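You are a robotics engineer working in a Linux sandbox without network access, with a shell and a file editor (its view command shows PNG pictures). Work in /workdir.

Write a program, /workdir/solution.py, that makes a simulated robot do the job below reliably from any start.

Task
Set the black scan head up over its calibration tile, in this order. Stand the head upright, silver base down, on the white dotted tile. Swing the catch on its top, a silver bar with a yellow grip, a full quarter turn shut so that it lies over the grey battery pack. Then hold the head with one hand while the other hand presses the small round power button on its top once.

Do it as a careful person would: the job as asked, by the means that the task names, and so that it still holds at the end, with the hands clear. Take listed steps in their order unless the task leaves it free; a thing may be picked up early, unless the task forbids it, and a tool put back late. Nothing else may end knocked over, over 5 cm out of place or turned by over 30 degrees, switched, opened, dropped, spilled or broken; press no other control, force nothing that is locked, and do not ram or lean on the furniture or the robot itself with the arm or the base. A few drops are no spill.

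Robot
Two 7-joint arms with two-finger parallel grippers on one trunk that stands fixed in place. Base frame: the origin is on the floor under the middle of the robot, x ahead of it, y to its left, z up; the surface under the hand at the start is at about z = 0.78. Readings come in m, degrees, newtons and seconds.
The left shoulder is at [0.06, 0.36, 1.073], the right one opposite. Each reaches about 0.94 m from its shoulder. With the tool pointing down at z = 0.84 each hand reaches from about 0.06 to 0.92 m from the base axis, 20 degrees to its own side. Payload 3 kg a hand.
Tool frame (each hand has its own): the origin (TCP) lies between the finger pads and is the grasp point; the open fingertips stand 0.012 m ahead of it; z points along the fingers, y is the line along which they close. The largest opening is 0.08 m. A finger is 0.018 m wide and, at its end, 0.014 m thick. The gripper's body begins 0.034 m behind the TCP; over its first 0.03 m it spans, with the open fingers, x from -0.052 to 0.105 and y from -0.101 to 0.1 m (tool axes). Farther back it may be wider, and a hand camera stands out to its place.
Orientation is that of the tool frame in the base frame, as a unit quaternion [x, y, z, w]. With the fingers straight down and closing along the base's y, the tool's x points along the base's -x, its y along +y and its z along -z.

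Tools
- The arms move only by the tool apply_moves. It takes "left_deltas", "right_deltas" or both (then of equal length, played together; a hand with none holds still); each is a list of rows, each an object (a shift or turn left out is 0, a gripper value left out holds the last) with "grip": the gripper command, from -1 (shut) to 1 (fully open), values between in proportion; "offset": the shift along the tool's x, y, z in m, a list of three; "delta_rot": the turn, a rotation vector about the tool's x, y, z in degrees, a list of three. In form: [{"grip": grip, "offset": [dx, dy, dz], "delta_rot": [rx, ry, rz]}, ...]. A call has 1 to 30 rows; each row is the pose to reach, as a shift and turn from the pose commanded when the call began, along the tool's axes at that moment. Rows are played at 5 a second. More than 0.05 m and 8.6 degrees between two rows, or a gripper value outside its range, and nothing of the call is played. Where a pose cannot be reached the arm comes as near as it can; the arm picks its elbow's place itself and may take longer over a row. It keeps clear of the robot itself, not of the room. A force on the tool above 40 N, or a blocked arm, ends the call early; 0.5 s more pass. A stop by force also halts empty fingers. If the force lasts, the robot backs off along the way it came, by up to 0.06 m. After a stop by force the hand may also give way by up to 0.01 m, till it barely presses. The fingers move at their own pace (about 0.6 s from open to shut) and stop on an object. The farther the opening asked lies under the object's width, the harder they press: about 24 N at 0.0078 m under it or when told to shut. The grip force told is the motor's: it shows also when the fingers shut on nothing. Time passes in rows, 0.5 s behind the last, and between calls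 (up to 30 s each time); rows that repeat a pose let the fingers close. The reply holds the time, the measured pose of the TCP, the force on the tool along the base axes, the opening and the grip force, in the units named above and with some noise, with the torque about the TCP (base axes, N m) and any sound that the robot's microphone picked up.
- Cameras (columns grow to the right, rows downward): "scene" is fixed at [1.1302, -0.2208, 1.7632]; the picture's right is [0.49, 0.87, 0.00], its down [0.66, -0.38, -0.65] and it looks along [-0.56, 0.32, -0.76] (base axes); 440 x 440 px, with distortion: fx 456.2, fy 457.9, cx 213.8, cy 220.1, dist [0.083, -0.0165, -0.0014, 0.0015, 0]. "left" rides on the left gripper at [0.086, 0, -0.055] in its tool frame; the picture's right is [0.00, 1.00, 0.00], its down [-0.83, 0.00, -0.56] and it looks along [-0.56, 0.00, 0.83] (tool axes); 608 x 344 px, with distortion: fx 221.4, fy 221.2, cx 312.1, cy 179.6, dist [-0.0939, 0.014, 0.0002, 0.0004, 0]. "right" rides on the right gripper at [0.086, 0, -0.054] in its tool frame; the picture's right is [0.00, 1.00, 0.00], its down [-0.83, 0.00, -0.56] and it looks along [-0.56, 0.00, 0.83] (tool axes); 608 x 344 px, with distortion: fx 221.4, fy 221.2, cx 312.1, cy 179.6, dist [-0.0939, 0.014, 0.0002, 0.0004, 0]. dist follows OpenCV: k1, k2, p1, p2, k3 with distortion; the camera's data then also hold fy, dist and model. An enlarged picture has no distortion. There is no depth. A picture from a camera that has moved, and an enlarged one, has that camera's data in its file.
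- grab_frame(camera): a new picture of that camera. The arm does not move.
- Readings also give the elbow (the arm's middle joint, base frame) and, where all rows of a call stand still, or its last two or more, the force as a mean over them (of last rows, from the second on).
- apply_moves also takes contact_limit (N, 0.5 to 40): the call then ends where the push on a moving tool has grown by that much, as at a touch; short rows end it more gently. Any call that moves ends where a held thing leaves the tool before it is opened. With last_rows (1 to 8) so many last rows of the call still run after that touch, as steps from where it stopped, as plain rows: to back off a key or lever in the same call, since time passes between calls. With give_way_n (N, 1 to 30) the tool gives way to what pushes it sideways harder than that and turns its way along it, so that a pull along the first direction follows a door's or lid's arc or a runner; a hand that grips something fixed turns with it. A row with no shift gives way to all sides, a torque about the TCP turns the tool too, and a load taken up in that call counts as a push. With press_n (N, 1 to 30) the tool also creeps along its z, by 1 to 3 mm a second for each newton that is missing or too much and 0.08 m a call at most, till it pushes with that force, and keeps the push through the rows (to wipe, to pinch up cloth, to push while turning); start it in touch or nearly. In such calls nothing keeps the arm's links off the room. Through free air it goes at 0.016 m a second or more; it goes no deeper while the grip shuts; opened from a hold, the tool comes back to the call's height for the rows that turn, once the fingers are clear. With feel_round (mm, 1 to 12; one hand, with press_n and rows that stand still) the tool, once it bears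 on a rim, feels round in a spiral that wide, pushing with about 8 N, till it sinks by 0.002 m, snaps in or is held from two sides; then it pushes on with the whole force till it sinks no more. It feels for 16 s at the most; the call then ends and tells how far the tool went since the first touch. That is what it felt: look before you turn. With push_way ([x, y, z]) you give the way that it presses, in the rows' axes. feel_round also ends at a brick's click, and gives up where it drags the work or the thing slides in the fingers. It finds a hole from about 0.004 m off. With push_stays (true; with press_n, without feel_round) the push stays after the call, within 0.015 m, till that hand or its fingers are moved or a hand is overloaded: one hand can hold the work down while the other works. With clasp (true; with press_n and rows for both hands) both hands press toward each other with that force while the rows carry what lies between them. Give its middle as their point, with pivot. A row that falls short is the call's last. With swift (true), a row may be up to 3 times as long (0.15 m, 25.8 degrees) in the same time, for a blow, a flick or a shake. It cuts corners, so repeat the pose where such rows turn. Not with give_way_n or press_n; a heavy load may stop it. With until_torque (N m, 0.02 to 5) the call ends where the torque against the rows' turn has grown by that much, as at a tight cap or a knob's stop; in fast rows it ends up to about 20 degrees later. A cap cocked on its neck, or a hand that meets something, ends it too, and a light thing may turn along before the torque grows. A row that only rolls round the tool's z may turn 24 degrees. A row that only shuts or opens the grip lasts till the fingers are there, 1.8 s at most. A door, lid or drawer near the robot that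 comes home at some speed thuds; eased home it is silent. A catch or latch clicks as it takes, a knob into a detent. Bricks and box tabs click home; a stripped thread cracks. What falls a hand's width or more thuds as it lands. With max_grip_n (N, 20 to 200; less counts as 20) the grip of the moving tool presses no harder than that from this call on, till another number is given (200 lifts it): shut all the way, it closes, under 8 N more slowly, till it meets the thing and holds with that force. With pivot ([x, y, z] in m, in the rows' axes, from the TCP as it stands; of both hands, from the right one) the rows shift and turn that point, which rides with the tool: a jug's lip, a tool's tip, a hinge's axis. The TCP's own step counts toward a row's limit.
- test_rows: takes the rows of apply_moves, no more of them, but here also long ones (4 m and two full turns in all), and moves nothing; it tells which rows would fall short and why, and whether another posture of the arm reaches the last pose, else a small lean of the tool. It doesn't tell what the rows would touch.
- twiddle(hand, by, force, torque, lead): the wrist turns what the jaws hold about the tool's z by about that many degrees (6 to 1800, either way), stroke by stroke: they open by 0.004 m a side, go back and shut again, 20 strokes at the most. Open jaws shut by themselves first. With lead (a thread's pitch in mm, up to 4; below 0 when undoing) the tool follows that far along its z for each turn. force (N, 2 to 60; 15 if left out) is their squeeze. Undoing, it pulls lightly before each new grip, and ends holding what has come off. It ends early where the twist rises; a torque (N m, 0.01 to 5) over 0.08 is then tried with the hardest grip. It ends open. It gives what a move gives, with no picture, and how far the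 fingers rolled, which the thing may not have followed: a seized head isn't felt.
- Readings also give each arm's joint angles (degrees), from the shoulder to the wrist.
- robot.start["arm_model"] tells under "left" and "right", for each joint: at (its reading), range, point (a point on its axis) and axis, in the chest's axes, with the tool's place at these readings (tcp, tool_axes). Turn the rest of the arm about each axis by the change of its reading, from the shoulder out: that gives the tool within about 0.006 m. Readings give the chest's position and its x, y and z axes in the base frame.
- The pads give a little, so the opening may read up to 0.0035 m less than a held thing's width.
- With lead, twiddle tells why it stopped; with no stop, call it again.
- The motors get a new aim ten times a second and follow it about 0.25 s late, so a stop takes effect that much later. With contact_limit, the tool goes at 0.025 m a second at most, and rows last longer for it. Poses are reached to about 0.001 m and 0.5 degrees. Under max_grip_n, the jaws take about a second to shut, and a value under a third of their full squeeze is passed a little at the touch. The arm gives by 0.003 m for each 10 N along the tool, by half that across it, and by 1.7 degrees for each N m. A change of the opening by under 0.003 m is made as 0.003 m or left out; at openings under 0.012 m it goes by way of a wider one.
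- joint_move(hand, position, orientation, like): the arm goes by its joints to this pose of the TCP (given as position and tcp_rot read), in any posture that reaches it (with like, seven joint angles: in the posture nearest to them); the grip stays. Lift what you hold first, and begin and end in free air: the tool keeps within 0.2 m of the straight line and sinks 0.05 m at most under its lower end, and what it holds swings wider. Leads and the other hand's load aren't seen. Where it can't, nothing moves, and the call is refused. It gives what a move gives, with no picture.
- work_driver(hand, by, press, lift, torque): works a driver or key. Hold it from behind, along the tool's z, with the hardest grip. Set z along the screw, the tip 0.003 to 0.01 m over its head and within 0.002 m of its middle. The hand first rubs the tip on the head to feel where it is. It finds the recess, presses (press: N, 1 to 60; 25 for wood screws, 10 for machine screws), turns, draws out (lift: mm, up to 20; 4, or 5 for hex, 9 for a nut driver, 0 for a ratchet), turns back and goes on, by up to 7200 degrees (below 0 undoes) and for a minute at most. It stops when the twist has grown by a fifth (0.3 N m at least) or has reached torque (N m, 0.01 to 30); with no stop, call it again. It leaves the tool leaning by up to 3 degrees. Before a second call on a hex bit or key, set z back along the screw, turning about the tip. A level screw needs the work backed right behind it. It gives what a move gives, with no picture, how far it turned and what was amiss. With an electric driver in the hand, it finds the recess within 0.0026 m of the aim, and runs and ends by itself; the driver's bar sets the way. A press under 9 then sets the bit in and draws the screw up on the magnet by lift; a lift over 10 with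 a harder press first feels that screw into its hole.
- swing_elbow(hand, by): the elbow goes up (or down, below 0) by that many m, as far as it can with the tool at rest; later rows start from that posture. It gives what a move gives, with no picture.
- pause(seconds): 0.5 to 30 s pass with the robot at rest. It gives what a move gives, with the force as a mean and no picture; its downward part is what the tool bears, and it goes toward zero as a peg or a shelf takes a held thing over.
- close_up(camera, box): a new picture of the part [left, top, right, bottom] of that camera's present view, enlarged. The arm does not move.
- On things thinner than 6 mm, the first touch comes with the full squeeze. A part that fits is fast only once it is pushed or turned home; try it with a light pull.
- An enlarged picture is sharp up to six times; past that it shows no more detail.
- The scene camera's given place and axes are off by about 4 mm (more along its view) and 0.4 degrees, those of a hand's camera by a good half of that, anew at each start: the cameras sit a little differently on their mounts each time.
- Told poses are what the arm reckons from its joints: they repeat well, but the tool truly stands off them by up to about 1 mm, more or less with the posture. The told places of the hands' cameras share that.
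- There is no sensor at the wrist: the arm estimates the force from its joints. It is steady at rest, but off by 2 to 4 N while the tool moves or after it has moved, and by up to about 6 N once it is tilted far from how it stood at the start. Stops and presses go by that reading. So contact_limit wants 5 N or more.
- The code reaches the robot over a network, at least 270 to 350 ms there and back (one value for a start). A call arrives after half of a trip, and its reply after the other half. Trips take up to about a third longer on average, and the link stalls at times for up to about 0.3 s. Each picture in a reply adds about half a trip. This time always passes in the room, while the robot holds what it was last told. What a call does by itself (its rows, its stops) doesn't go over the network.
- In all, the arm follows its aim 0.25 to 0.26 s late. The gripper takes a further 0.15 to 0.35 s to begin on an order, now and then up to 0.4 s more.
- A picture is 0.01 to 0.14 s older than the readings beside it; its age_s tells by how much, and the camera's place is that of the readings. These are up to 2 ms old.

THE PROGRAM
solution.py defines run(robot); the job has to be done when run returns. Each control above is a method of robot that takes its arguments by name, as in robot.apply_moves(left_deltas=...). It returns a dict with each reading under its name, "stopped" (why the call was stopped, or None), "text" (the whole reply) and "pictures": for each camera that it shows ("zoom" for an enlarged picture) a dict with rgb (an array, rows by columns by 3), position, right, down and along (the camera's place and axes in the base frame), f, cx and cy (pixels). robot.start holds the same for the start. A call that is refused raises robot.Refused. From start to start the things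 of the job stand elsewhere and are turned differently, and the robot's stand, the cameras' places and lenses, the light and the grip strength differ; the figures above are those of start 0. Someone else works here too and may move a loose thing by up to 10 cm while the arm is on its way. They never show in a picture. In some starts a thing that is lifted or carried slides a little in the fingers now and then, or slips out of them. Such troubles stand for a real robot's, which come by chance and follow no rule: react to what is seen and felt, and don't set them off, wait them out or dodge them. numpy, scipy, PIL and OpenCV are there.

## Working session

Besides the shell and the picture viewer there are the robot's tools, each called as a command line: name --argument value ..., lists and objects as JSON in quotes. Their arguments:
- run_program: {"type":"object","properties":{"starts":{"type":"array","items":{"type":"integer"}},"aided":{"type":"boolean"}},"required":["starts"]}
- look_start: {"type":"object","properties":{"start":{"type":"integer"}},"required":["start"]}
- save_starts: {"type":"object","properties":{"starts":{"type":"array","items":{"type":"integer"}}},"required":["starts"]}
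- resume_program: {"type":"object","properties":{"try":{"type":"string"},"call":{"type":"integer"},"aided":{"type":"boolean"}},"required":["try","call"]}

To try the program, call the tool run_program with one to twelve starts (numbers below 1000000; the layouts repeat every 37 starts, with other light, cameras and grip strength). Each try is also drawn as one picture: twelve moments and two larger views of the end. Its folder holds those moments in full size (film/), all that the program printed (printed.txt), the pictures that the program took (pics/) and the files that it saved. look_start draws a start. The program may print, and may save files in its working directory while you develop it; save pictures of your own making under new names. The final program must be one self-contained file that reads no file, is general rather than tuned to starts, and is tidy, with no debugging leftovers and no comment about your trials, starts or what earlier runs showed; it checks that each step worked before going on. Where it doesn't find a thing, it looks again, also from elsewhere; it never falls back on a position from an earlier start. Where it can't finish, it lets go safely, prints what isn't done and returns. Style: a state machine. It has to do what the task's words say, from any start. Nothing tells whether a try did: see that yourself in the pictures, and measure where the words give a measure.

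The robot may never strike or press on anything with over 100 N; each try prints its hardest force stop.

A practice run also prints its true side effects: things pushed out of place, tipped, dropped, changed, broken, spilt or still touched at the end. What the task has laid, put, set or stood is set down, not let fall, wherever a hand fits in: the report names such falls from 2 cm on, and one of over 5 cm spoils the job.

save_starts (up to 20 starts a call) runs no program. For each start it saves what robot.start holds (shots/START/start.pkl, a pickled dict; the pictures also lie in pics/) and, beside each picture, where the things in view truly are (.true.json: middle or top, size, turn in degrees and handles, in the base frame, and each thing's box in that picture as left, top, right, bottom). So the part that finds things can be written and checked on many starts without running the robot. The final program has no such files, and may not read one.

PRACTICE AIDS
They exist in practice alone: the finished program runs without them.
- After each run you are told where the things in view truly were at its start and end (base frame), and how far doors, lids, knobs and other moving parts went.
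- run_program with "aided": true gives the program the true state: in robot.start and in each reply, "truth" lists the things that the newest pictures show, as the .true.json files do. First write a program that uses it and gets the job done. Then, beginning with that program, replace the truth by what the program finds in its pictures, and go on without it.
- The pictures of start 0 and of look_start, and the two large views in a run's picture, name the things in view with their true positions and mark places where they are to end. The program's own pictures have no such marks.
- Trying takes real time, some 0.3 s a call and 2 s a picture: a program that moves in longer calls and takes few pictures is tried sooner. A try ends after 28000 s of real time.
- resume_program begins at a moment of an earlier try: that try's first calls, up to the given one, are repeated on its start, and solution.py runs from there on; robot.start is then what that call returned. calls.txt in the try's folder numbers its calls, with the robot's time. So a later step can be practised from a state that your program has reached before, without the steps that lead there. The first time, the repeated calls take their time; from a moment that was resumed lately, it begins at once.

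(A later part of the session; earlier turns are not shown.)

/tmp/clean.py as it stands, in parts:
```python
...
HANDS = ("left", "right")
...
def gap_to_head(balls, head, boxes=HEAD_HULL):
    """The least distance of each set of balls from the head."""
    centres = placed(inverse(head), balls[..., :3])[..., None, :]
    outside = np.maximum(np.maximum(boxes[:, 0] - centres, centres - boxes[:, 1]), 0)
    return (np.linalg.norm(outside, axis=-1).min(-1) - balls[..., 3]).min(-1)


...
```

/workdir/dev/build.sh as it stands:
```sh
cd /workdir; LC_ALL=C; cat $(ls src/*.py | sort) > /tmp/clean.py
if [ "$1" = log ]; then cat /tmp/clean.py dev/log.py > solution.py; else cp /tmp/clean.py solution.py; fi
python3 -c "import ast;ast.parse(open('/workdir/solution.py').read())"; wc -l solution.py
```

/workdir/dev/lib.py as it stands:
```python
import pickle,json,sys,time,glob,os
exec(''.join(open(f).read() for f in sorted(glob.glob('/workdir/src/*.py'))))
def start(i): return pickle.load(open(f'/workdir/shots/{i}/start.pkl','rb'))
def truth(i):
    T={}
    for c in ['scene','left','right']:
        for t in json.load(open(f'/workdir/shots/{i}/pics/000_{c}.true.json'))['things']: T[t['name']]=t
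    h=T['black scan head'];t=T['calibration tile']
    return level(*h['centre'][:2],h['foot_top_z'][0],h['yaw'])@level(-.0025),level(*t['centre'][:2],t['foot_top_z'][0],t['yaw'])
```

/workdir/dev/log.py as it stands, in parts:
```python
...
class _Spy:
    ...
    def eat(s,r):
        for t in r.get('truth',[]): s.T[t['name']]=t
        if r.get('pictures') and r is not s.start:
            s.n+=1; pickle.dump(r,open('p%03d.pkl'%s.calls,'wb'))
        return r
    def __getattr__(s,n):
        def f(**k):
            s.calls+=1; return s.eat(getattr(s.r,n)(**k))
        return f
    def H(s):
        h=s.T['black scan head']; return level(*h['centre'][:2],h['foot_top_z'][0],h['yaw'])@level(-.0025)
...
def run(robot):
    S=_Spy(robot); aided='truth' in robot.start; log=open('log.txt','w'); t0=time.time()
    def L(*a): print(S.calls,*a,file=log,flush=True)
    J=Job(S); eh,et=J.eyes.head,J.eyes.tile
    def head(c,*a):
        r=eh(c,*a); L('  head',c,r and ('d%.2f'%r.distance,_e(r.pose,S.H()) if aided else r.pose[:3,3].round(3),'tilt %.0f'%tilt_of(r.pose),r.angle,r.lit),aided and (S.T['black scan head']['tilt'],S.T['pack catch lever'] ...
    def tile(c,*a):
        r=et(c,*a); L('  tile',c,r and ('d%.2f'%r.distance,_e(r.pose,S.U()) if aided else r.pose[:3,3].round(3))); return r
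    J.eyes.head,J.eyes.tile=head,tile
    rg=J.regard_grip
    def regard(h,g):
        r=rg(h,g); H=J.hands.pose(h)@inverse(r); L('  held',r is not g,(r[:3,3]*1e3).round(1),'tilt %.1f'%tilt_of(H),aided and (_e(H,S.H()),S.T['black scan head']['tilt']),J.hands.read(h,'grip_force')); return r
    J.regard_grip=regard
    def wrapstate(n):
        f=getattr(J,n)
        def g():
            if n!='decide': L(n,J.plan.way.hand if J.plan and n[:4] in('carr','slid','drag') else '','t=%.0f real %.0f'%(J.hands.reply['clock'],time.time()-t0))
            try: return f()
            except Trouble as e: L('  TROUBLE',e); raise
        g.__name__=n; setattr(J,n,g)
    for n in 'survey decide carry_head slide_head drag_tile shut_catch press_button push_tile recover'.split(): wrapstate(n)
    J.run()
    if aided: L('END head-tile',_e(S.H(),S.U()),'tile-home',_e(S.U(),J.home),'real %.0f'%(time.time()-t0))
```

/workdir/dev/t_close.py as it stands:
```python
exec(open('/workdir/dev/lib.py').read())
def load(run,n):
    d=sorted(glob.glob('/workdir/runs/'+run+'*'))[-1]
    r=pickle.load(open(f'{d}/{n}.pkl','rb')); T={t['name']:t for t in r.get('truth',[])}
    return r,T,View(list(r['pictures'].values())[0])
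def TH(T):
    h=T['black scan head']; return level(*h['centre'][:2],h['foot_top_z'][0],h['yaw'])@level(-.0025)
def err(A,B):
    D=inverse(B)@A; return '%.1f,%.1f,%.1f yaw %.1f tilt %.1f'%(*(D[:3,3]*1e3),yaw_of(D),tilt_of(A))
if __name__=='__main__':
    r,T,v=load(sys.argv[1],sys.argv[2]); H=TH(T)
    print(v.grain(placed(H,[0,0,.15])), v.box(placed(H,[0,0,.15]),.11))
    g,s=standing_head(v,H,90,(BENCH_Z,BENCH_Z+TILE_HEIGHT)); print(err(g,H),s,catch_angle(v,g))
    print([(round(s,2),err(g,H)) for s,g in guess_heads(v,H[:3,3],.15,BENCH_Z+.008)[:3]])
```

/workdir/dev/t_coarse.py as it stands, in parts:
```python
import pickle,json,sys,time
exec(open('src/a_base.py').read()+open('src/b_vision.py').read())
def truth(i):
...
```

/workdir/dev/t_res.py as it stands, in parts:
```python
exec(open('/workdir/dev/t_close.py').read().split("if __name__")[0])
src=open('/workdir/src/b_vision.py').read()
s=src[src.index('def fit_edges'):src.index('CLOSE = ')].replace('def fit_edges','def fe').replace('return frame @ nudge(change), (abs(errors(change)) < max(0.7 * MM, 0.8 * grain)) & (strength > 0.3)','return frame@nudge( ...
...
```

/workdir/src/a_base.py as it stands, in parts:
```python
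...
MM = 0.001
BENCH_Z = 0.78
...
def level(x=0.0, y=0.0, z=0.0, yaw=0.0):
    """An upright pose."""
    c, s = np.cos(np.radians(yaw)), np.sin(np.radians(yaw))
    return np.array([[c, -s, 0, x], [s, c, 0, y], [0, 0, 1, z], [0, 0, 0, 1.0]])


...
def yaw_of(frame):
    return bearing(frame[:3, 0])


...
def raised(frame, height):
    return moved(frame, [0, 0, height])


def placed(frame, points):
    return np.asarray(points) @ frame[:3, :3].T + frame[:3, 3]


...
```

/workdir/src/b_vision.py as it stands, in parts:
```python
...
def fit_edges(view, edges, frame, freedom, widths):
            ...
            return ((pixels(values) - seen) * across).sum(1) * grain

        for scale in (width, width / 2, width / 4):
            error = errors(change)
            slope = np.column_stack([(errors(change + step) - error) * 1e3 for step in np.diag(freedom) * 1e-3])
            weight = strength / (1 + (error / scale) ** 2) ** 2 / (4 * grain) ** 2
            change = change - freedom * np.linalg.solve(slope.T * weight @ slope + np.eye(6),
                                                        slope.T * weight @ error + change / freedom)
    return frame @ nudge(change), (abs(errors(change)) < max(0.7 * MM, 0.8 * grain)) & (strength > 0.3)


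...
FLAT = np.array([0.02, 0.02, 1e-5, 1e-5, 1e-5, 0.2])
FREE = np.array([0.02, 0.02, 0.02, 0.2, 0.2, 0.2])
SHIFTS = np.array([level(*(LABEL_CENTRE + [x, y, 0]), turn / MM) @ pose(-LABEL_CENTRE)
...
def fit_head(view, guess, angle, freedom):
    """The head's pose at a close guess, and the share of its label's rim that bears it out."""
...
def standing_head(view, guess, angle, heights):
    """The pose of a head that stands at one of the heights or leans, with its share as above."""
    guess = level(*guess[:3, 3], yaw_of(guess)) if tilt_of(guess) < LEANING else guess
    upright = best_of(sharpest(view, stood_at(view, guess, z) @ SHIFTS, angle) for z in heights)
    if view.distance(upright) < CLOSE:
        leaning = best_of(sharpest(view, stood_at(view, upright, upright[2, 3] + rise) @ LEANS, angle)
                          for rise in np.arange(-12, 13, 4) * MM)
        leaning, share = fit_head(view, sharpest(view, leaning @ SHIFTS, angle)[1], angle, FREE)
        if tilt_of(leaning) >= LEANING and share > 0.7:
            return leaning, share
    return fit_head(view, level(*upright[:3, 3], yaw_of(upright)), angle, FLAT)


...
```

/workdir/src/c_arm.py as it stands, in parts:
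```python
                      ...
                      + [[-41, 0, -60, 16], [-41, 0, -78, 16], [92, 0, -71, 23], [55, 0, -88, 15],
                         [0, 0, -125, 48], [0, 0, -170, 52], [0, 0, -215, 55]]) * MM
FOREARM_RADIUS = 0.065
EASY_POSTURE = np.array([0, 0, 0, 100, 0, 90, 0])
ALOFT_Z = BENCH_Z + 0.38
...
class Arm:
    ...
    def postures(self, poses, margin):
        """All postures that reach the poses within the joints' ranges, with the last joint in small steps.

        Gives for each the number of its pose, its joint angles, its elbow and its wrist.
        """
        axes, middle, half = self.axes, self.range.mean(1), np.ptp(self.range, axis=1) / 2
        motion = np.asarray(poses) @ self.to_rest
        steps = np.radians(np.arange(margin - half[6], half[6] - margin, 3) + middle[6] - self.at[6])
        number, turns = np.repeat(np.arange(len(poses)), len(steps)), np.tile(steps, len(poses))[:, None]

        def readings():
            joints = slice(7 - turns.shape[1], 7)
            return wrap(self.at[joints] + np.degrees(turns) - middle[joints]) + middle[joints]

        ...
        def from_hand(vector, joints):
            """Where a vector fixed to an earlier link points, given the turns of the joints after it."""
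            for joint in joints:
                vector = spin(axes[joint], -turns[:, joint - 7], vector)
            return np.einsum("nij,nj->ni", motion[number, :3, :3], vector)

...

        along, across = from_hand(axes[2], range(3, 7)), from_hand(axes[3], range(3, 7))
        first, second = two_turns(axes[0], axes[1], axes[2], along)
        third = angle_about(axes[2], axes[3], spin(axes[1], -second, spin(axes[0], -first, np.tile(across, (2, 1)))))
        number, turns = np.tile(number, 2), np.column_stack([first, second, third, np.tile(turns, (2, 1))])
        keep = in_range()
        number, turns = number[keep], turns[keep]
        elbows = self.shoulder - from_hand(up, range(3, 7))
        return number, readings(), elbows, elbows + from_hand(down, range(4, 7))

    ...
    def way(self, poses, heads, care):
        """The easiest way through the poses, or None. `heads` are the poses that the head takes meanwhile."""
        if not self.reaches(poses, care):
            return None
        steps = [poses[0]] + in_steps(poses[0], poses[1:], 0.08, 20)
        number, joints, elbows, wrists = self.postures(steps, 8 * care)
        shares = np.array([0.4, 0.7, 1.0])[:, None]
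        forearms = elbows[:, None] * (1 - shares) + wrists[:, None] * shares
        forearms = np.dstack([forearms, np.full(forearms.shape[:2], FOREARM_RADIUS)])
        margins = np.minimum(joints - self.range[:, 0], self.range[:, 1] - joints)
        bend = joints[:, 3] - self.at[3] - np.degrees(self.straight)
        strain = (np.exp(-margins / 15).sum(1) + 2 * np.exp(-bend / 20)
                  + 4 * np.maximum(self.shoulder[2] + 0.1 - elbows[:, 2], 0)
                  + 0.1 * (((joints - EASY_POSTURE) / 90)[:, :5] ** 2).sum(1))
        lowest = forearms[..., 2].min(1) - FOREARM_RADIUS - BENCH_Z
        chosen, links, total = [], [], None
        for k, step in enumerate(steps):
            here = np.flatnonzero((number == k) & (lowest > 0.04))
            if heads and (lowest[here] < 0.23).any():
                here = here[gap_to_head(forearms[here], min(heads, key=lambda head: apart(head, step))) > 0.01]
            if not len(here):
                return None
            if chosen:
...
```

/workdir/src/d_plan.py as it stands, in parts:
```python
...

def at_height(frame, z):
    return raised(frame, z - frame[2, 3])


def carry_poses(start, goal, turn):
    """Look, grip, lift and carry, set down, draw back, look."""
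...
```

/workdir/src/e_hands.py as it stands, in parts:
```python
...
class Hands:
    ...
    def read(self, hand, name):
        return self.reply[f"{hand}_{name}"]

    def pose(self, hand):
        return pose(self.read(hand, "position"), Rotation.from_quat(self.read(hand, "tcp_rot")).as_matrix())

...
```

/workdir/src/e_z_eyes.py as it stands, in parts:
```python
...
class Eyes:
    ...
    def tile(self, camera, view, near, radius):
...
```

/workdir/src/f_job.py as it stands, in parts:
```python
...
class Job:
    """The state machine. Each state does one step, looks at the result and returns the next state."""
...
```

View /workdir/dev/v.png

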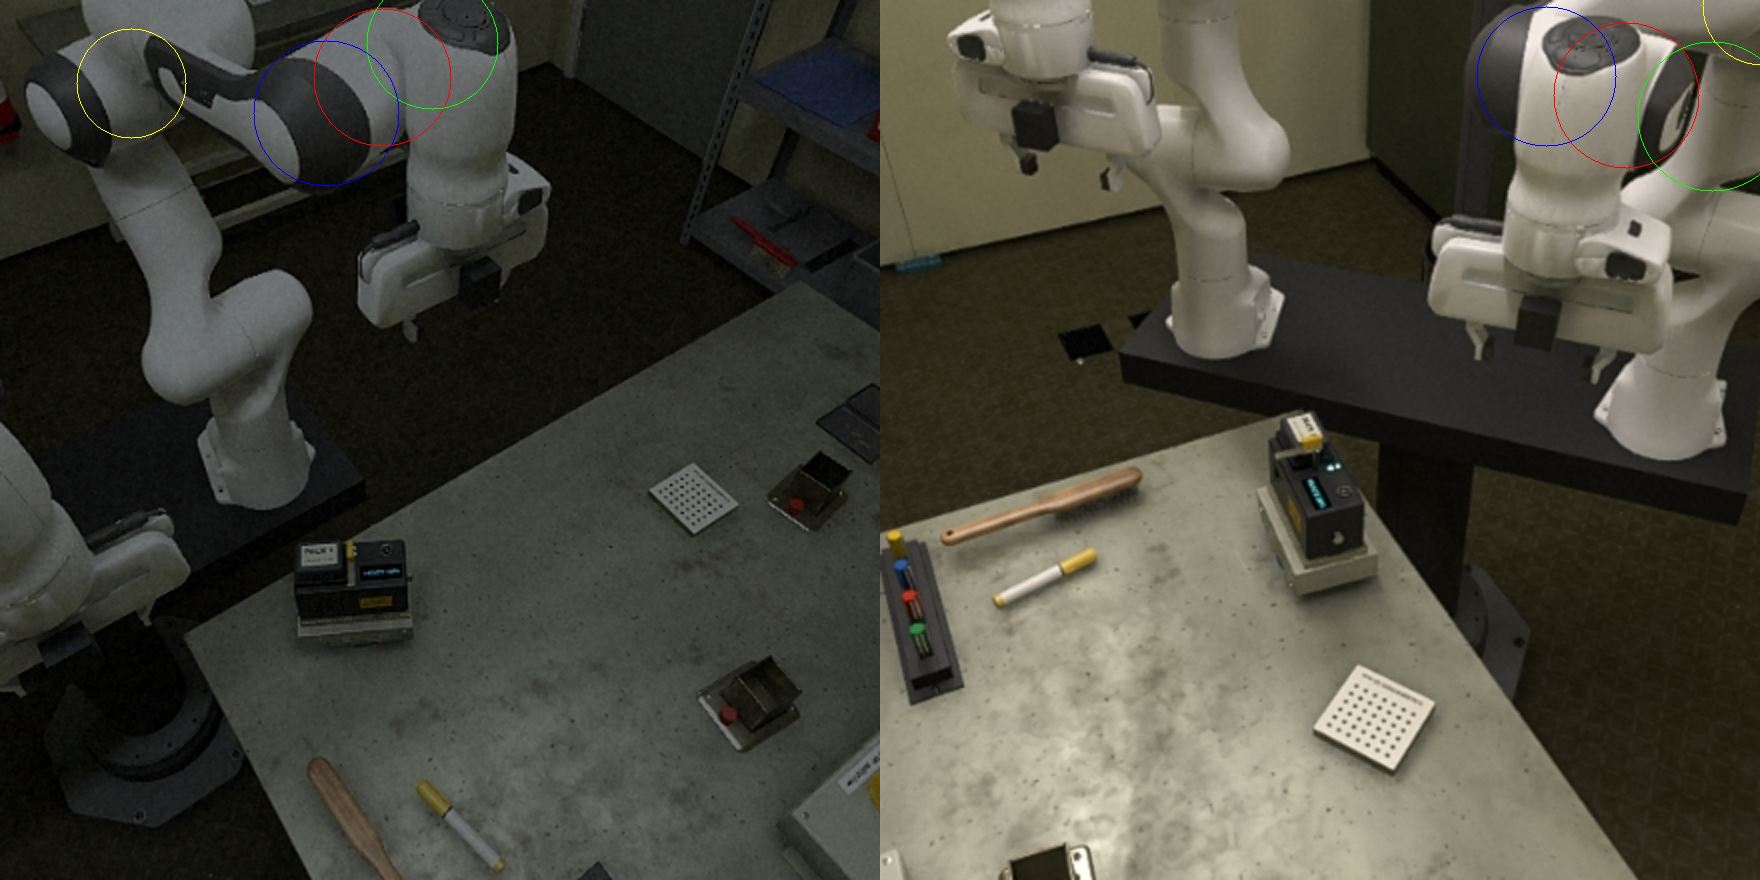

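```bash
cd /workdir; python3 - <<'E'
import re
def sub(f,a,b,n=1):
    s=open(f).read(); assert s.count(a)>=1,(f,a); open(f,'w').write(s.replace(a,b) if n==0 else s.replace(a,b,n))
f='src/c_arm.py'
sub(f,'''FOREARM_RADIUS = 0.065
''','''# Balls round the forearm: the share of the way from elbow to wrist, the shift along the wrist's hinge, the radius.
FOREARM_BALLS = np.array([[0.4, 0, 0.065], [0.7, -0.06, 0.055], [1, 0, 0.06], [1, -0.07, 0.06]])
''')
sub(f,'''        Gives for each the number of its pose, its joint angles, its elbow and its wrist.''','''        Gives for each the number of its pose, its joint angles, its elbow and the balls round its forearm.''')
sub(f,'''        return number, readings(), elbows, elbows + from_hand(down, range(4, 7))''','''        lines = np.stack([from_hand(down, range(4, 7)), from_hand(axes[5], [6])], 1)
        centres = elbows[:, None] + FOREARM_BALLS[:, :2] @ lines
        return number, readings(), elbows, np.dstack([centres, np.tile(FOREARM_BALLS[:, 2], (len(centres), 1))])''')
sub(f,'''        number, joints, elbows, wrists = self.postures(steps, 8 * care)
        shares = np.array([0.4, 0.7, 1.0])[:, None]
        forearms = elbows[:, None] * (1 - shares) + wrists[:, None] * shares
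        forearms = np.dstack([forearms, np.full(forearms.shape[:2], FOREARM_RADIUS)])
''','''        number, joints, elbows, forearms = self.postures(steps, 8 * care)
''')
sub(f,"lowest = forearms[..., 2].min(1) - FOREARM_RADIUS - BENCH_Z","lowest = (forearms[..., 2] - forearms[..., 3]).min(1) - BENCH_Z")
sub(f,"[0, 0, -170, 52], [0, 0, -215, 55]]","[0, 0, -170, 52], [0, 0, -220, 57]]")
f='src/b_vision.py'
sub(f,"FREE = np.array(","UPRIGHT = np.array([0.02, 0.02, 0.002, 1e-5, 1e-5, 0.2])\nFREE = np.array(")
sub(f,"    return fit_head(view, level(*upright[:3, 3], yaw_of(upright)), angle, FLAT)","    head, share = fit_head(view, level(*upright[:3, 3], yaw_of(upright)), angle, UPRIGHT)\n    return at_height(head, upright[2, 3]), share")
sub(f,"max(0.7 * MM, 0.8 * grain)","max(0.9 * MM, grain)")
sub('src/d_plan.py','''def at_height(frame, z):
    return raised(frame, z - frame[2, 3])


''','')
sub('src/a_base.py','''def placed(frame''','''def at_height(frame, z):
    return raised(frame, z - frame[2, 3])


def placed(frame''')
E
cat dev/t_plan.py; for p in 008 019; do python3 dev/t_close.py 015_start38 p$p | sed -n 2p; done; python3 dev/t_close.py 015_start40 p036 | sed -n 2p; for p in pre pre2 post catchlook catchlook2 holdlook holdlook2 holdlook3 presslook; do echo $p; python3 dev/t_close.py 014_start37 $p | sed -n 2p; done
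```

```text
exec(open('/workdir/dev/lib.py').read())
for i in map(int,sys.argv[1:]):
    s=start(i); H,T=truth(i); home=T; P=Planner({h:Arm(h,s) for h in HANDS},Bench([(c,View(p)) for c,p in s['pictures'].items()],H,T)); t=time.time(); out=[]
    p=P.choose(H,T,T,90); t=time.time()-t
    if not p: print(i,'NO PLAN',t); continue
    c=p.cost
    while p:
        w=p.way; g=w.choice['goal']; o=T if w.choice['step']=='drag' else H
        out.append('%s/%s %.2f %d'%(w.choice['step'],w.hand[0],apart(o,g),w.choice.get('turn',wrap(yaw_of(g)-yaw_of(o)))))
        if w.choice['step']=='drag': T=g.copy()
        else: H=g
        if H[2,3]>0.79: break
        p=P.keep_to(p,H,T)
    print(i,'c%.1f'%c,out,P.will_do(T,home,H,90),'%.1fs'%t,flush=True)
0.2,1.1,0.0 yaw 0.0 tilt 0.0 1.0 90.0
0.1,1.2,0.0 yaw 0.2 tilt 0.0 1.0 88.0
-2.8,0.2,0.0 yaw 0.4 tilt 0.0 1.0 90.0
pre
-0.2,0.3,0.0 yaw -0.1 tilt 0.0 1.0 90.0
pre2
0.0,-0.1,0.0 yaw -0.1 tilt 0.0 1.0 82.0
post
-0.2,-0.4,0.0 yaw -0.2 tilt 0.0 1.0 90.0
catchlook
0.2,0.1,0.0 yaw 0.1 tilt 0.0 1.0 88.0
catchlook2
1.2,1.8,0.0 yaw -0.1 tilt 0.0 1.0 0.0
holdlook
-0.5,-1.3,0.0 yaw 0.1 tilt 0.0 0.9444444444444444 0.0
holdlook2
1.1,-1.0,0.0 yaw 0.1 tilt 0.0 0.9444444444444444 0.0
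holdlook3
-1.5,-1.4,0.0 yaw -0.2 tilt 0.0 0.9444444444444444 4.0
presslook
1.0,2.1,0.0 yaw -0.7 tilt 0.0 0.5217391304347826 10.0
```

```bash
cd /workdir; nproc; seq 0 36 | OMP_NUM_THREADS=1 OPENBLAS_NUM_THREADS=1 xargs -P 4 -n 5 python3 dev/t_plan.py | sort -n
```

```text
2
0 c4.2 ['drag/l 0.12 0', 'carry/l 0.41 4'] True 2.9s
1 c0.8 ['carry/l 0.29 118'] True 3.5s
2 c6.1 ['carry/l 0.08 -30', 'drag/l 0.18 10', 'carry/l 0.29 64'] True 12.1s
3 c7.0 ['carry/l 0.32 30', 'drag/l 0.54 0', 'carry/l 0.20 -88'] True 21.0s
4 c5.9 ['slide/r 0.13 -30', 'drag/l 0.18 -10', 'carry/r 0.22 -28'] True 7.9s
5 c7.0 ['carry/l 0.19 -30', 'drag/l 0.21 20', 'carry/l 0.29 13'] True 8.0s
6 c4.1 ['drag/l 0.09 -10', 'carry/l 0.45 104'] True 3.4s
7 c1.0 ['carry/r 0.29 -3'] True 4.3s
8 c1.5 ['carry/l 0.21 56'] True 1.2s
9 c0.8 ['carry/l 0.27 56'] True 2.5s
10 c0.8 ['carry/l 0.22 19'] True 3.9s
11 c1.2 ['carry/r 0.28 20'] True 1.9s
12 c4.2 ['drag/l 0.12 -9', 'carry/l 0.25 127'] True 13.1s
13 c2.0 ['carry/r 0.00 -30', 'carry/l 0.31 -16'] True 19.3s
14 c3.0 ['drag/l 0.03 0', 'carry/r 0.20 -20'] True 3.3s
15 c4.0 ['carry/r 0.12 -30', 'drag/l 0.03 0', 'carry/l 0.24 14'] True 21.1s
16 c5.0 ['drag/l 0.33 -20', 'carry/r 0.23 60'] True 10.0s
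17 c2.6 ['drag/r 0.03 0', 'carry/l 0.29 81'] True 3.3s
18 c2.2 ['slide/l 0.06 -30', 'carry/l 0.48 50'] True 11.3s
19 c0.9 ['carry/l 0.22 71'] True 1.4s
20 c7.0 ['slide/l 0.22 30', 'drag/r 0.24 0', 'carry/l 0.26 44'] True 25.9s
21 c5.3 ['drag/l 0.15 -19', 'carry/r 0.21 -22'] True 7.0s
22 c3.0 ['slide/l 0.25 0', 'carry/r 0.21 -30'] True 18.6s
23 c6.7 ['slide/l 0.19 0', 'drag/r 0.15 -20', 'carry/r 0.21 -60'] True 5.8s
24 c2.7 ['drag/l 0.03 0', 'carry/l 0.29 150'] True 0.7s
25 c2.6 ['drag/l 0.03 0', 'carry/l 0.29 46'] True 2.0s
26 c5.9 ['carry/r 0.12 0', 'drag/l 0.30 10', 'carry/r 0.23 -35'] True 9.2s
27 c2.7 ['slide/r 0.13 30', 'carry/l 0.32 6'] True 7.5s
28 c2.5 ['drag/l 0.03 0', 'carry/l 0.27 117'] True 4.5s
29 c5.0 ['drag/l 0.21 20', 'carry/l 0.53 32'] True 2.1s
30 c5.1 ['drag/l 0.27 -10', 'carry/r 0.21 1'] True 6.2s
31 c7.9 ['carry/l 0.30 90', 'drag/l 0.24 -20', 'carry/l 0.26 -70'] True 8.3s
32 c6.6 ['carry/r 0.08 60', 'drag/l 0.21 20', 'carry/l 0.41 70'] True 3.6s
33 c5.1 ['drag/l 0.15 10', 'carry/l 0.22 37'] True 7.4s
34 c1.5 ['carry/l 0.30 23'] True 0.2s
35 c0.9 ['carry/r 0.19 -25'] True 4.1s
36 c4.5 ['drag/r 0.12 -20', 'carry/l 0.21 82'] True 7.6s
```

```bash
cd /workdir; python3 - <<'E'
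s=open('dev/log.py').read()
s=s.replace('''            s.calls+=1; return s.eat(getattr(s.r,n)(**k))
''','''            s.calls+=1; r=s.eat(getattr(s.r,n)(**k)); s.watch(n,k,r); return r
''')
s=s.replace('''    def H(s):''','''    def watch(s,n,k,r):
        if 'left_joint angles' not in r or n=='test_rows': return
        J=s.J; s.raw.write('%d %s %s stopped=%s\\n'%(s.calls,n,{a:(len(b) if a.endswith('deltas') else b) for a,b in k.items() if a not in('position','orientation','push_way','like')},r['stopped']))
        for h in HANDS:
            if h+'_deltas' in k or k.get('hand')==h:
                s.raw.write('    %s\\n'%[(a,r[h+'_'+a]) for a in ('position','ft_force','opening','grip_force','joint angles')]+''.join('    '+l+'\\n' for l in r['text'].splitlines() if l.startswith('heard'))); s.raw.flush()
                arm=J.arms[h]; T=np.eye(4); F=[]
                for j in range(7):
                    R=Rotation.from_rotvec(arm.axes[j]*np.radians(r[h+'_joint angles'][j]-arm.at[j])).as_matrix(); T=T@pose(arm.points[j]-R@arm.points[j],R); F.append(T)
                e=placed(F[3],arm.elbow); B=np.c_[e+FOREARM_BALLS[:,:2]@[placed(F[4],arm.wrist)-e,F[4][:3,:3]@arm.axes[5]],FOREARM_BALLS[:,2]]
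                if J.head is not None and not J.hands.carrying and gap_to_head(B,J.head)<0.03: s.L('  NEAR forearm',h,'%.3f'%gap_to_head(B,J.head))
                if (B[:,2]-B[:,3]).min()<.85: s.L('  LOW forearm',h,'%.3f'%(B[:,2]-B[:,3]).min())
    def H(s):''')
s=s.replace("    J=Job(S);","    J=Job(S); S.J=J; S.L=L; S.raw=open('raw.txt','w');")
s=s.replace("print(S.calls,*a,file=log,flush=True)","print(S.calls,*a,file=log,flush=True)")
s=s.replace("    rg=J.regard_grip","    rg=J.regard_grip")
open('dev/log.py','w').write(s)
E
sh dev/build.sh log
```

```text
1527 solution.py
```

run_program --starts '[38,40]' --aided true

```text
start 38: the program ran to its end; ended at 111 s after 63 calls; force stops 0; side effects: none; picture: runs/016_start38/film.png
truly, at the start (base frame, m): black scan head middle [0.595, -0.052, 0.868], turned 142.0 degrees; calibration tile middle [0.684, 0.228, 0.788], turned 78.0 degrees; pack catch lever middle [0.601, -0.042, 0.964], turned to 90.0 degrees (shut 0.0, open 90.0); scan head power button middle [0.545, -0.038, 0.923], slid to -0.0 (shut 0.0, open 0.002); battery pack middle [0.625, -0.076, 0.939], turned 142.0 degrees
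truly, at the end (base frame, m): black scan head middle [0.683, 0.23, 0.884], turned -102.0 degrees; calibration tile middle [0.684, 0.229, 0.788], turned 78.0 degrees; pack catch lever middle [0.685, 0.241, 0.98], turned to 0.0 degrees (shut 0.0, open 90.0); scan head power button middle [0.692, 0.179, 0.939], slid to -0.0 (shut 0.0, open 0.002); battery pack middle [0.691, 0.268, 0.955], turned -102.0 degrees
truly, parts that move: pack catch lever turns from 0 (shut) to 90 (open) degrees: 90 at the start, -0 to 90 on the way, 0 at the end; scan head power button slides from 0 (shut) to 2 (open) mm: -0 at the start, -0 to -0 on the way, -0 at the end
Done: the head stands on the tile
Done: the catch is shut
Done: the power button was pressed
Done: the tile is in its place

start 40: the program ran to its end; ended at 425 s after 236 calls; force stops 0; side effects: none; picture: runs/016_start40/film.png
truly, at the start (base frame, m): black scan head middle [0.387, 0.344, 0.868], turned 60.0 degrees; calibration tile middle [0.527, 0.894, 0.788], turned 179.0 degrees; pack catch lever middle [0.399, 0.339, 0.964], turned to 90.0 degrees (shut 0.0, open 90.0); scan head power button middle [0.395, 0.395, 0.923], slid to -0.0 (shut 0.0, open 0.002); battery pack middle [0.369, 0.311, 0.939], turned 60.0 degrees
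truly, at the end (base frame, m): black scan head middle [0.531, 0.893, 0.884], turned 1.0 degrees; calibration tile middle [0.528, 0.897, 0.788], turned 178.0 degrees; pack catch lever middle [0.52, 0.893, 0.98], turned to 0.0 degrees (shut 0.0, open 90.0); scan head power button middle [0.579, 0.913, 0.939], slid to -0.0 (shut 0.0, open 0.002); battery pack middle [0.493, 0.893, 0.955], turned 0.0 degrees
truly, parts that move: pack catch lever turns from 0 (shut) to 90 (open) degrees: 90 at the start, -0 to 90 on the way, 0 at the end; scan head power button slides from 0 (shut) to 2 (open) mm: -0 at the start, -0 to 1.5 on the way, -0 at the end; reset button slides from 0 (shut) to 4 (open) mm: -0 at the start, -0 to -0 on the way, -0 at the end; hatch down button slides from 0 (shut) to 4 (open) mm: -0 at the start, -0 to -0 on the way, -0 at the end; near clamp arm turns from 0 (shut) to 55 (open) degrees: -0.3 at the start, -0.3 to -0.3 on the way, -0.3 at the end; emergency stop button slides from 0 (shut) to 8 (open) mm: 0 at the start, 0 to 0 on the way, 0 at the end; far clamp lever turns from 0 (shut) to 90 (open) degrees: 0 at the start, 0 to 0 on the way, 0 at the end
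drag_tile: the left hand was stopped: stopped in row 23 (left hand): the arm was blocked (hand on something outside); the commanded pose is now the measured one
carry_head: the head stands elsewhere than it was thought to
press_button: the right hand fell short
carry_head: the tile has been moved
Done: the head stands on the tile
Done: the catch is shut
Done: the power button was pressed
Done: the tile is in its place
```

```bash
cd /workdir; cat runs/016_start38/log.txt; cat runs/016_start40/log.txt; tail -n 32 runs/016_start38/raw.txt | cut -c1-220
```

```text
0 survey  t=0 real 0
1   tile left ('d0.62', '2,1,0 0.1')
2   tile right ('d0.79', '-2,2,0 0.3')
3   head left ('d0.65', '2,1,0 0.1', 'tilt 0', 90.0, True) (0, 90.0)
3 carry_head left t=0 real 6
8   head left ('d0.33', '0,1,0 0.0', 'tilt 0', 90.0, True) (0, 90.0)
10   head left ('d0.26', '1,1,0 0.1', 'tilt 0', 90.0, True) (0, 90.0)
15   held True [  9.3  -0.2 126.9] tilt 0.9 ('2,-1,4 -0.3', 1) 30.0
17   tile left None
19   tile right None
21   tile scene ('d0.94', '-2,-2,0 0.4')
22   held True [  9.7  -1.  126.6] tilt 1.0 ('2,1,6 -0.8', 1) 29.8
24   held True [  9.8  -1.2 127.2] tilt 0.3 ('1,2,4 -0.5', 1) 29.6
30   head left ('d0.33', '-0,1,0 0.1', 'tilt 0', 90.0, True) (0, 90.0)
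31 shut_catch  t=49 real 60
35   head left ('d0.36', '-1,0,0 -0.2', 'tilt 0', 90.0, True) (0, 90.0)
42   head left ('d0.36', '0,2,0 0.1', 'tilt 0', 0.0, True) (0, 0.0)
43 press_button  t=72 real 83
47   head left ('d0.34', '1,-1,0 0.1', 'tilt 0', 2.0, True) (0, 0.0)
49   head left ('d0.28', '1,-1,0 0.3', 'tilt 0', 2.0, None) (0, 0.0)
62   head left ('d0.34', '1,-1,0 0.2', 'tilt 0', 0.0, False) (0, 0.0)
63 recover  t=111 real 125
63 END head-tile 3,1,16 -180.0 tile-home -1,-1,-0 -0.1 real 125
0 survey  t=0 real 0
1   tile left ('d0.74', '10,7,-0 0.3')
3   tile right None
4   head left ('d0.58', '-3,2,0 1.1', 'tilt 0', 86.0, True) (0, 90.0)
4 carry_head left t=0 real 14
9   head left ('d0.33', '-2,-0,0 0.7', 'tilt 0', 90.0, True) (0, 90.0)
11   head left ('d0.26', '-1,0,0 0.8', 'tilt 0', 90.0, True) (0, 90.0)
16   held True [  9.2  -0.2 128.4] tilt 0.9 ('0,1,5 -0.0', 1) 28.8
18   held True [  9.2  -0.7 128.2] tilt 0.2 ('-2,1,3 0.5', 1) 28.4
24   head left ('d0.32', '-2,-0,0 0.6', 'tilt 0', 90.0, True) (0, 90.0)
25 drag_tile left t=45 real 53
30   tile left ('d0.33', '2,-2,0 0.6')
35   NEAR forearm left -0.018
35   TROUBLE the left hand was stopped: stopped in row 23 (left hand): the arm was blocked (hand on something outside); the commanded pose is now the measured one
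35 recover  t=72 real 80
36   NEAR forearm left -0.018
38 survey  t=80 real 87
42   tile left ('d0.47', '2,-4,0 0.8')
43   tile right ('d1.04', '-10,2,0 -89.6')
43 drag_tile left t=80 real 94
49   tile left ('d0.33', '-1,-2,0 0.9')
57   tile left ('d0.32', '-1,-2,0 0.9')
58 carry_head left t=107 real 118
62   head left ('d0.33', '-3,-0,0 0.1', 'tilt 0', 90.0, True) (0, 90.0)
62   TROUBLE the head stands elsewhere than it was thought to
62 recover  t=114 real 127
63 carry_head left t=116 real 129
67   head left ('d0.33', '-3,1,0 -0.1', 'tilt 0', 90.0, True) (0, 90.0)
69   head left ('d0.26', '-2,1,0 0.1', 'tilt 0', 90.0, True) (0, 90.0)
74   held True [ 10.1  -0.4 128. ] tilt 0.7 ('-0,-0,4 0.6', 1) 28.8
76   tile left None
79   tile right None
81   tile scene ('d1.10', '1,5,0 0.6')
82   held True [ 10.7  -0.3 128.4] tilt 0.6 ('-1,-0,3 0.6', 1) 28.5
84   held True [ 10.3  -0.6 128.3] tilt 0.3 ('-2,1,3 0.1', 1) 28.5
90   head left ('d0.32', '-3,1,0 0.6', 'tilt 0', 90.0, True) (0, 90.0)
91 shut_catch  t=153 real 175
95   head left ('d0.37', '1,-2,0 0.4', 'tilt 0', 90.0, True) (0, 90.0)
102   head left ('d0.37', '-2,0,0 0.3', 'tilt 0', 0.0, True) (0, 0.0)
103 press_button  t=175 real 198
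108   head right ('d0.34', '1,-0,0 0.2', 'tilt 0', 0.0, True) (0, 0.0)
110   head right ('d0.28', '2,-1,0 0.1', 'tilt 0', 0.0, None) (0, 0.0)
122   TROUBLE the right hand fell short
122 recover  t=215 real 242
125 survey  t=218 real 244
130   tile left None
132   tile right None
134   tile scene None
136   head left None (0, 0.0)
136   head right ('d0.29', '2,-1,0 0.5', 'tilt 0', 0.0, False) (0, 0.0)
136 push_tile  t=218 real 258
142   NEAR forearm left -0.060
143   NEAR forearm left 0.023
145 survey  t=264 real 290
149   tile left ('d0.44', '-1,5,0 0.0')
150   tile right ('d1.46', '4,4,0 -0.1')
150   head left None (0, 0.0)
151   head right None (0, 0.0)
152   head scene ('d0.99', '1,0,0 0.5', 'tilt 0', 0.0, False) (0, 0.0)
152 drag_tile left t=264 real 300
158   tile left ('d0.33', '0,-2,0 0.4')
167   tile left ('d0.32', '-0,-3,0 0.2')
168 carry_head left t=306 real 335
173   head left ('d0.32', '-3,-2,0 0.3', 'tilt 0', 0.0, False) (0, 0.0)
175   head left ('d0.26', '-3,-1,0 0.4', 'tilt 0', 0.0, False) (0, 0.0)
180   held True [ 10.4  -0.7 127.6] tilt 0.9 ('-0,-1,3 0.6', 1) 28.8
182   tile left ('d0.30', '4,14,0 -179.6')
183   TROUBLE the tile has been moved
183 recover  t=331 real 363
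188 survey  t=341 real 373
192   tile left ('d0.49', '6,-0,0 0.3')
193   tile right ('d1.02', '4,1,0 -0.3')
194   head left ('d0.47', '-4,-1,0 1.1', 'tilt 0', 0.0, False) (0, 0.0)
194 carry_head left t=341 real 390
198   head left ('d0.32', '-4,-0,0 0.9', 'tilt 0', 2.0, False) (0, 0.0)
200   head left ('d0.26', '-3,0,0 1.0', 'tilt 0', 0.0, False) (0, 0.0)
205   held True [  9.8  -1.  127.7] tilt 0.4 ('-2,1,2 0.0', 0) 29.3
207   tile left ('d0.29', '4,15,0 -179.6')
208   held True [  9.2  -1.1 128.2] tilt 0.2 ('-2,1,3 0.6', 1) 29.0
210   held True [  9.6  -1.3 127.7] tilt 0.3 ('-2,2,3 -0.1', 1) 29.0
216   head left ('d0.32', '-3,0,0 0.3', 'tilt 0', 0.0, False) (0, 0.0)
217 push_tile  t=388 real 431
222   NEAR forearm left -0.059
223   NEAR forearm left 0.028
225 survey  t=419 real 459
230   tile left None
232   tile right None
234   tile scene None
234   head left None (0, 0.0)
235   head right None (0, 0.0)
236   head scene ('d1.14', '-5,3,0 -0.3', 'tilt 0', 0.0, False) (0, 0.0)
236 recover  t=419 real 470
236 END head-tile -1,4,16 -177.0 tile-home -3,-1,-0 -1.6 real 470
    [('position', [0.6672, 0.2346, 1.1598]), ('ft_force', [0.4, -1.1, -1.1]), ('opening', 0.0799), ('grip_force', 0.1), ('joint angles', [-19.0, 12.2, 34.4, 92.2, -7.3, 77.4, -84.9])]
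44 joint_move {'hand': 'left'} stopped=None
    [('position', [0.6793, 0.341, 1.1604]), ('ft_force', [-1.6, -3.9, 1.0]), ('opening', 0.0799), ('grip_force', 0.0), ('joint angles', [-22.4, 20.3, 13.7, 83.9, 36.9, 94.1, 66.2])]
46 apply_moves {'left_deltas': 4} stopped=None
    [('position', [0.7085, 0.3395, 1.021]), ('ft_force', [-1.7, -2.3, 1.5]), ('opening', 0.0799), ('grip_force', 0.2), ('joint angles', [-19.9, 30.6, 12.9, 87.8, 35.7, 82.0, 58.8])]
48 apply_moves {'left_deltas': 4} stopped=None
    [('position', [0.7063, 0.3416, 0.9372]), ('ft_force', [-2.8, -3.5, 1.7]), ('opening', 0.0799), ('grip_force', 0.1), ('joint angles', [-26.8, 47.6, 16.8, 81.4, 47.9, 91.7, 49.6])]
50 apply_moves {'left_deltas': 1} stopped=None
    [('position', [0.7045, 0.3358, 0.9348]), ('ft_force', [-1.0, -2.6, 0.6]), ('opening', 0.0799), ('grip_force', 0.0), ('joint angles', [-26.6, 47.1, 17.0, 82.7, 48.3, 90.7, 49.4])]
51 apply_moves {'left_deltas': 2, 'contact_limit': 8} stopped=None
    [('position', [0.696, 0.2948, 0.9196]), ('ft_force', [-1.9, -1.4, 1.3]), ('opening', 0.0799), ('grip_force', 0.0), ('joint angles', [-24.4, 45.7, 18.0, 88.0, 50.2, 85.7, 47.9])]
52 apply_moves {'left_deltas': 2} stopped=None
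    [('position', [0.6962, 0.295, 0.9198]), ('ft_force', [-1.9, -1.8, 1.0]), ('opening', 0.0739), ('grip_force', 29.7), ('joint angles', [-24.5, 45.6, 18.0, 88.0, 50.2, 85.7, 47.9])]
53 joint_move {'hand': 'right'} stopped=None
    [('position', [0.6047, 0.0699, 1.1595]), ('ft_force', [-0.4, -1.5, 0.9]), ('opening', 0.0799), ('grip_force', 0.1), ('joint angles', [0.6, 10.6, 35.9, 106.8, 45.3, 36.3, -74.6])]
55 apply_moves {'right_deltas': 5} stopped=None
    [('position', [0.6823, 0.1318, 1.0162]), ('ft_force', [0.9, -1.2, 1.8]), ('opening', 0.0), ('grip_force', 21.4), ('joint angles', [10.5, 38.7, 31.9, 89.6, 35.1, 25.6, -75.9])]
56 apply_moves {'right_deltas': 4} stopped=None
    [('position', [0.692, 0.175, 0.9704]), ('ft_force', [-0.2, -1.9, 2.2]), ('opening', 0.0), ('grip_force', 21.0), ('joint angles', [16.9, 48.2, 29.4, 80.4, 31.5, 23.2, -73.6])]
57 apply_moves {'right_deltas': 17, 'contact_limit': 13, 'last_rows': 1} stopped=None
    [('position', [0.691, 0.1758, 0.9593]), ('ft_force', [1.1, -0.2, 0.1]), ('opening', 0.0), ('grip_force', 21.1), ('joint angles', [16.7, 49.3, 29.9, 80.4, 31.5, 22.3, -74.4])]
    heard: click
58 apply_moves {'right_deltas': 11} stopped=None
    [('position', [0.6169, 0.1105, 1.1608]), ('ft_force', [0.9, 0.2, -0.3]), ('opening', 0.0), ('grip_force', 20.6), ('joint angles', [4.4, 17.2, 36.2, 100.2, 38.1, 33.6, -68.7])]
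59 apply_moves {'right_deltas': 2} stopped=None
    [('position', [0.617, 0.1106, 1.1608]), ('ft_force', [1.0, 0.1, -0.3]), ('opening', 0.0797), ('grip_force', 0.0), ('joint angles', [4.4, 17.2, 36.2, 100.1, 38.1, 33.7, -68.7])]
60 apply_moves {'left_deltas': 2} stopped=None
    [('position', [0.6962, 0.295, 0.9198]), ('ft_force', [-2.2, -2.1, 0.9]), ('opening', 0.0799), ('grip_force', 0.2), ('joint angles', [-24.5, 45.6, 18.0, 88.0, 50.2, 85.6, 47.9])]
61 apply_moves {'left_deltas': 8} stopped=None
    [('position', [0.7055, 0.3395, 1.0198]), ('ft_force', [-1.6, -2.8, 0.2]), ('opening', 0.0799), ('grip_force', 0.1), ('joint angles', [-19.6, 29.8, 12.3, 88.9, 36.3, 81.5, 58.4])]
63 apply_moves {'left_deltas': 4} stopped=None
    [('position', [0.6771, 0.2977, 1.1598]), ('ft_force', [-1.2, -2.4, 0.5]), ('opening', 0.0799), ('grip_force', 0.0), ('joint angles', [-26.4, 25.0, 17.6, 86.8, 56.2, 100.1, 63.5])]
```

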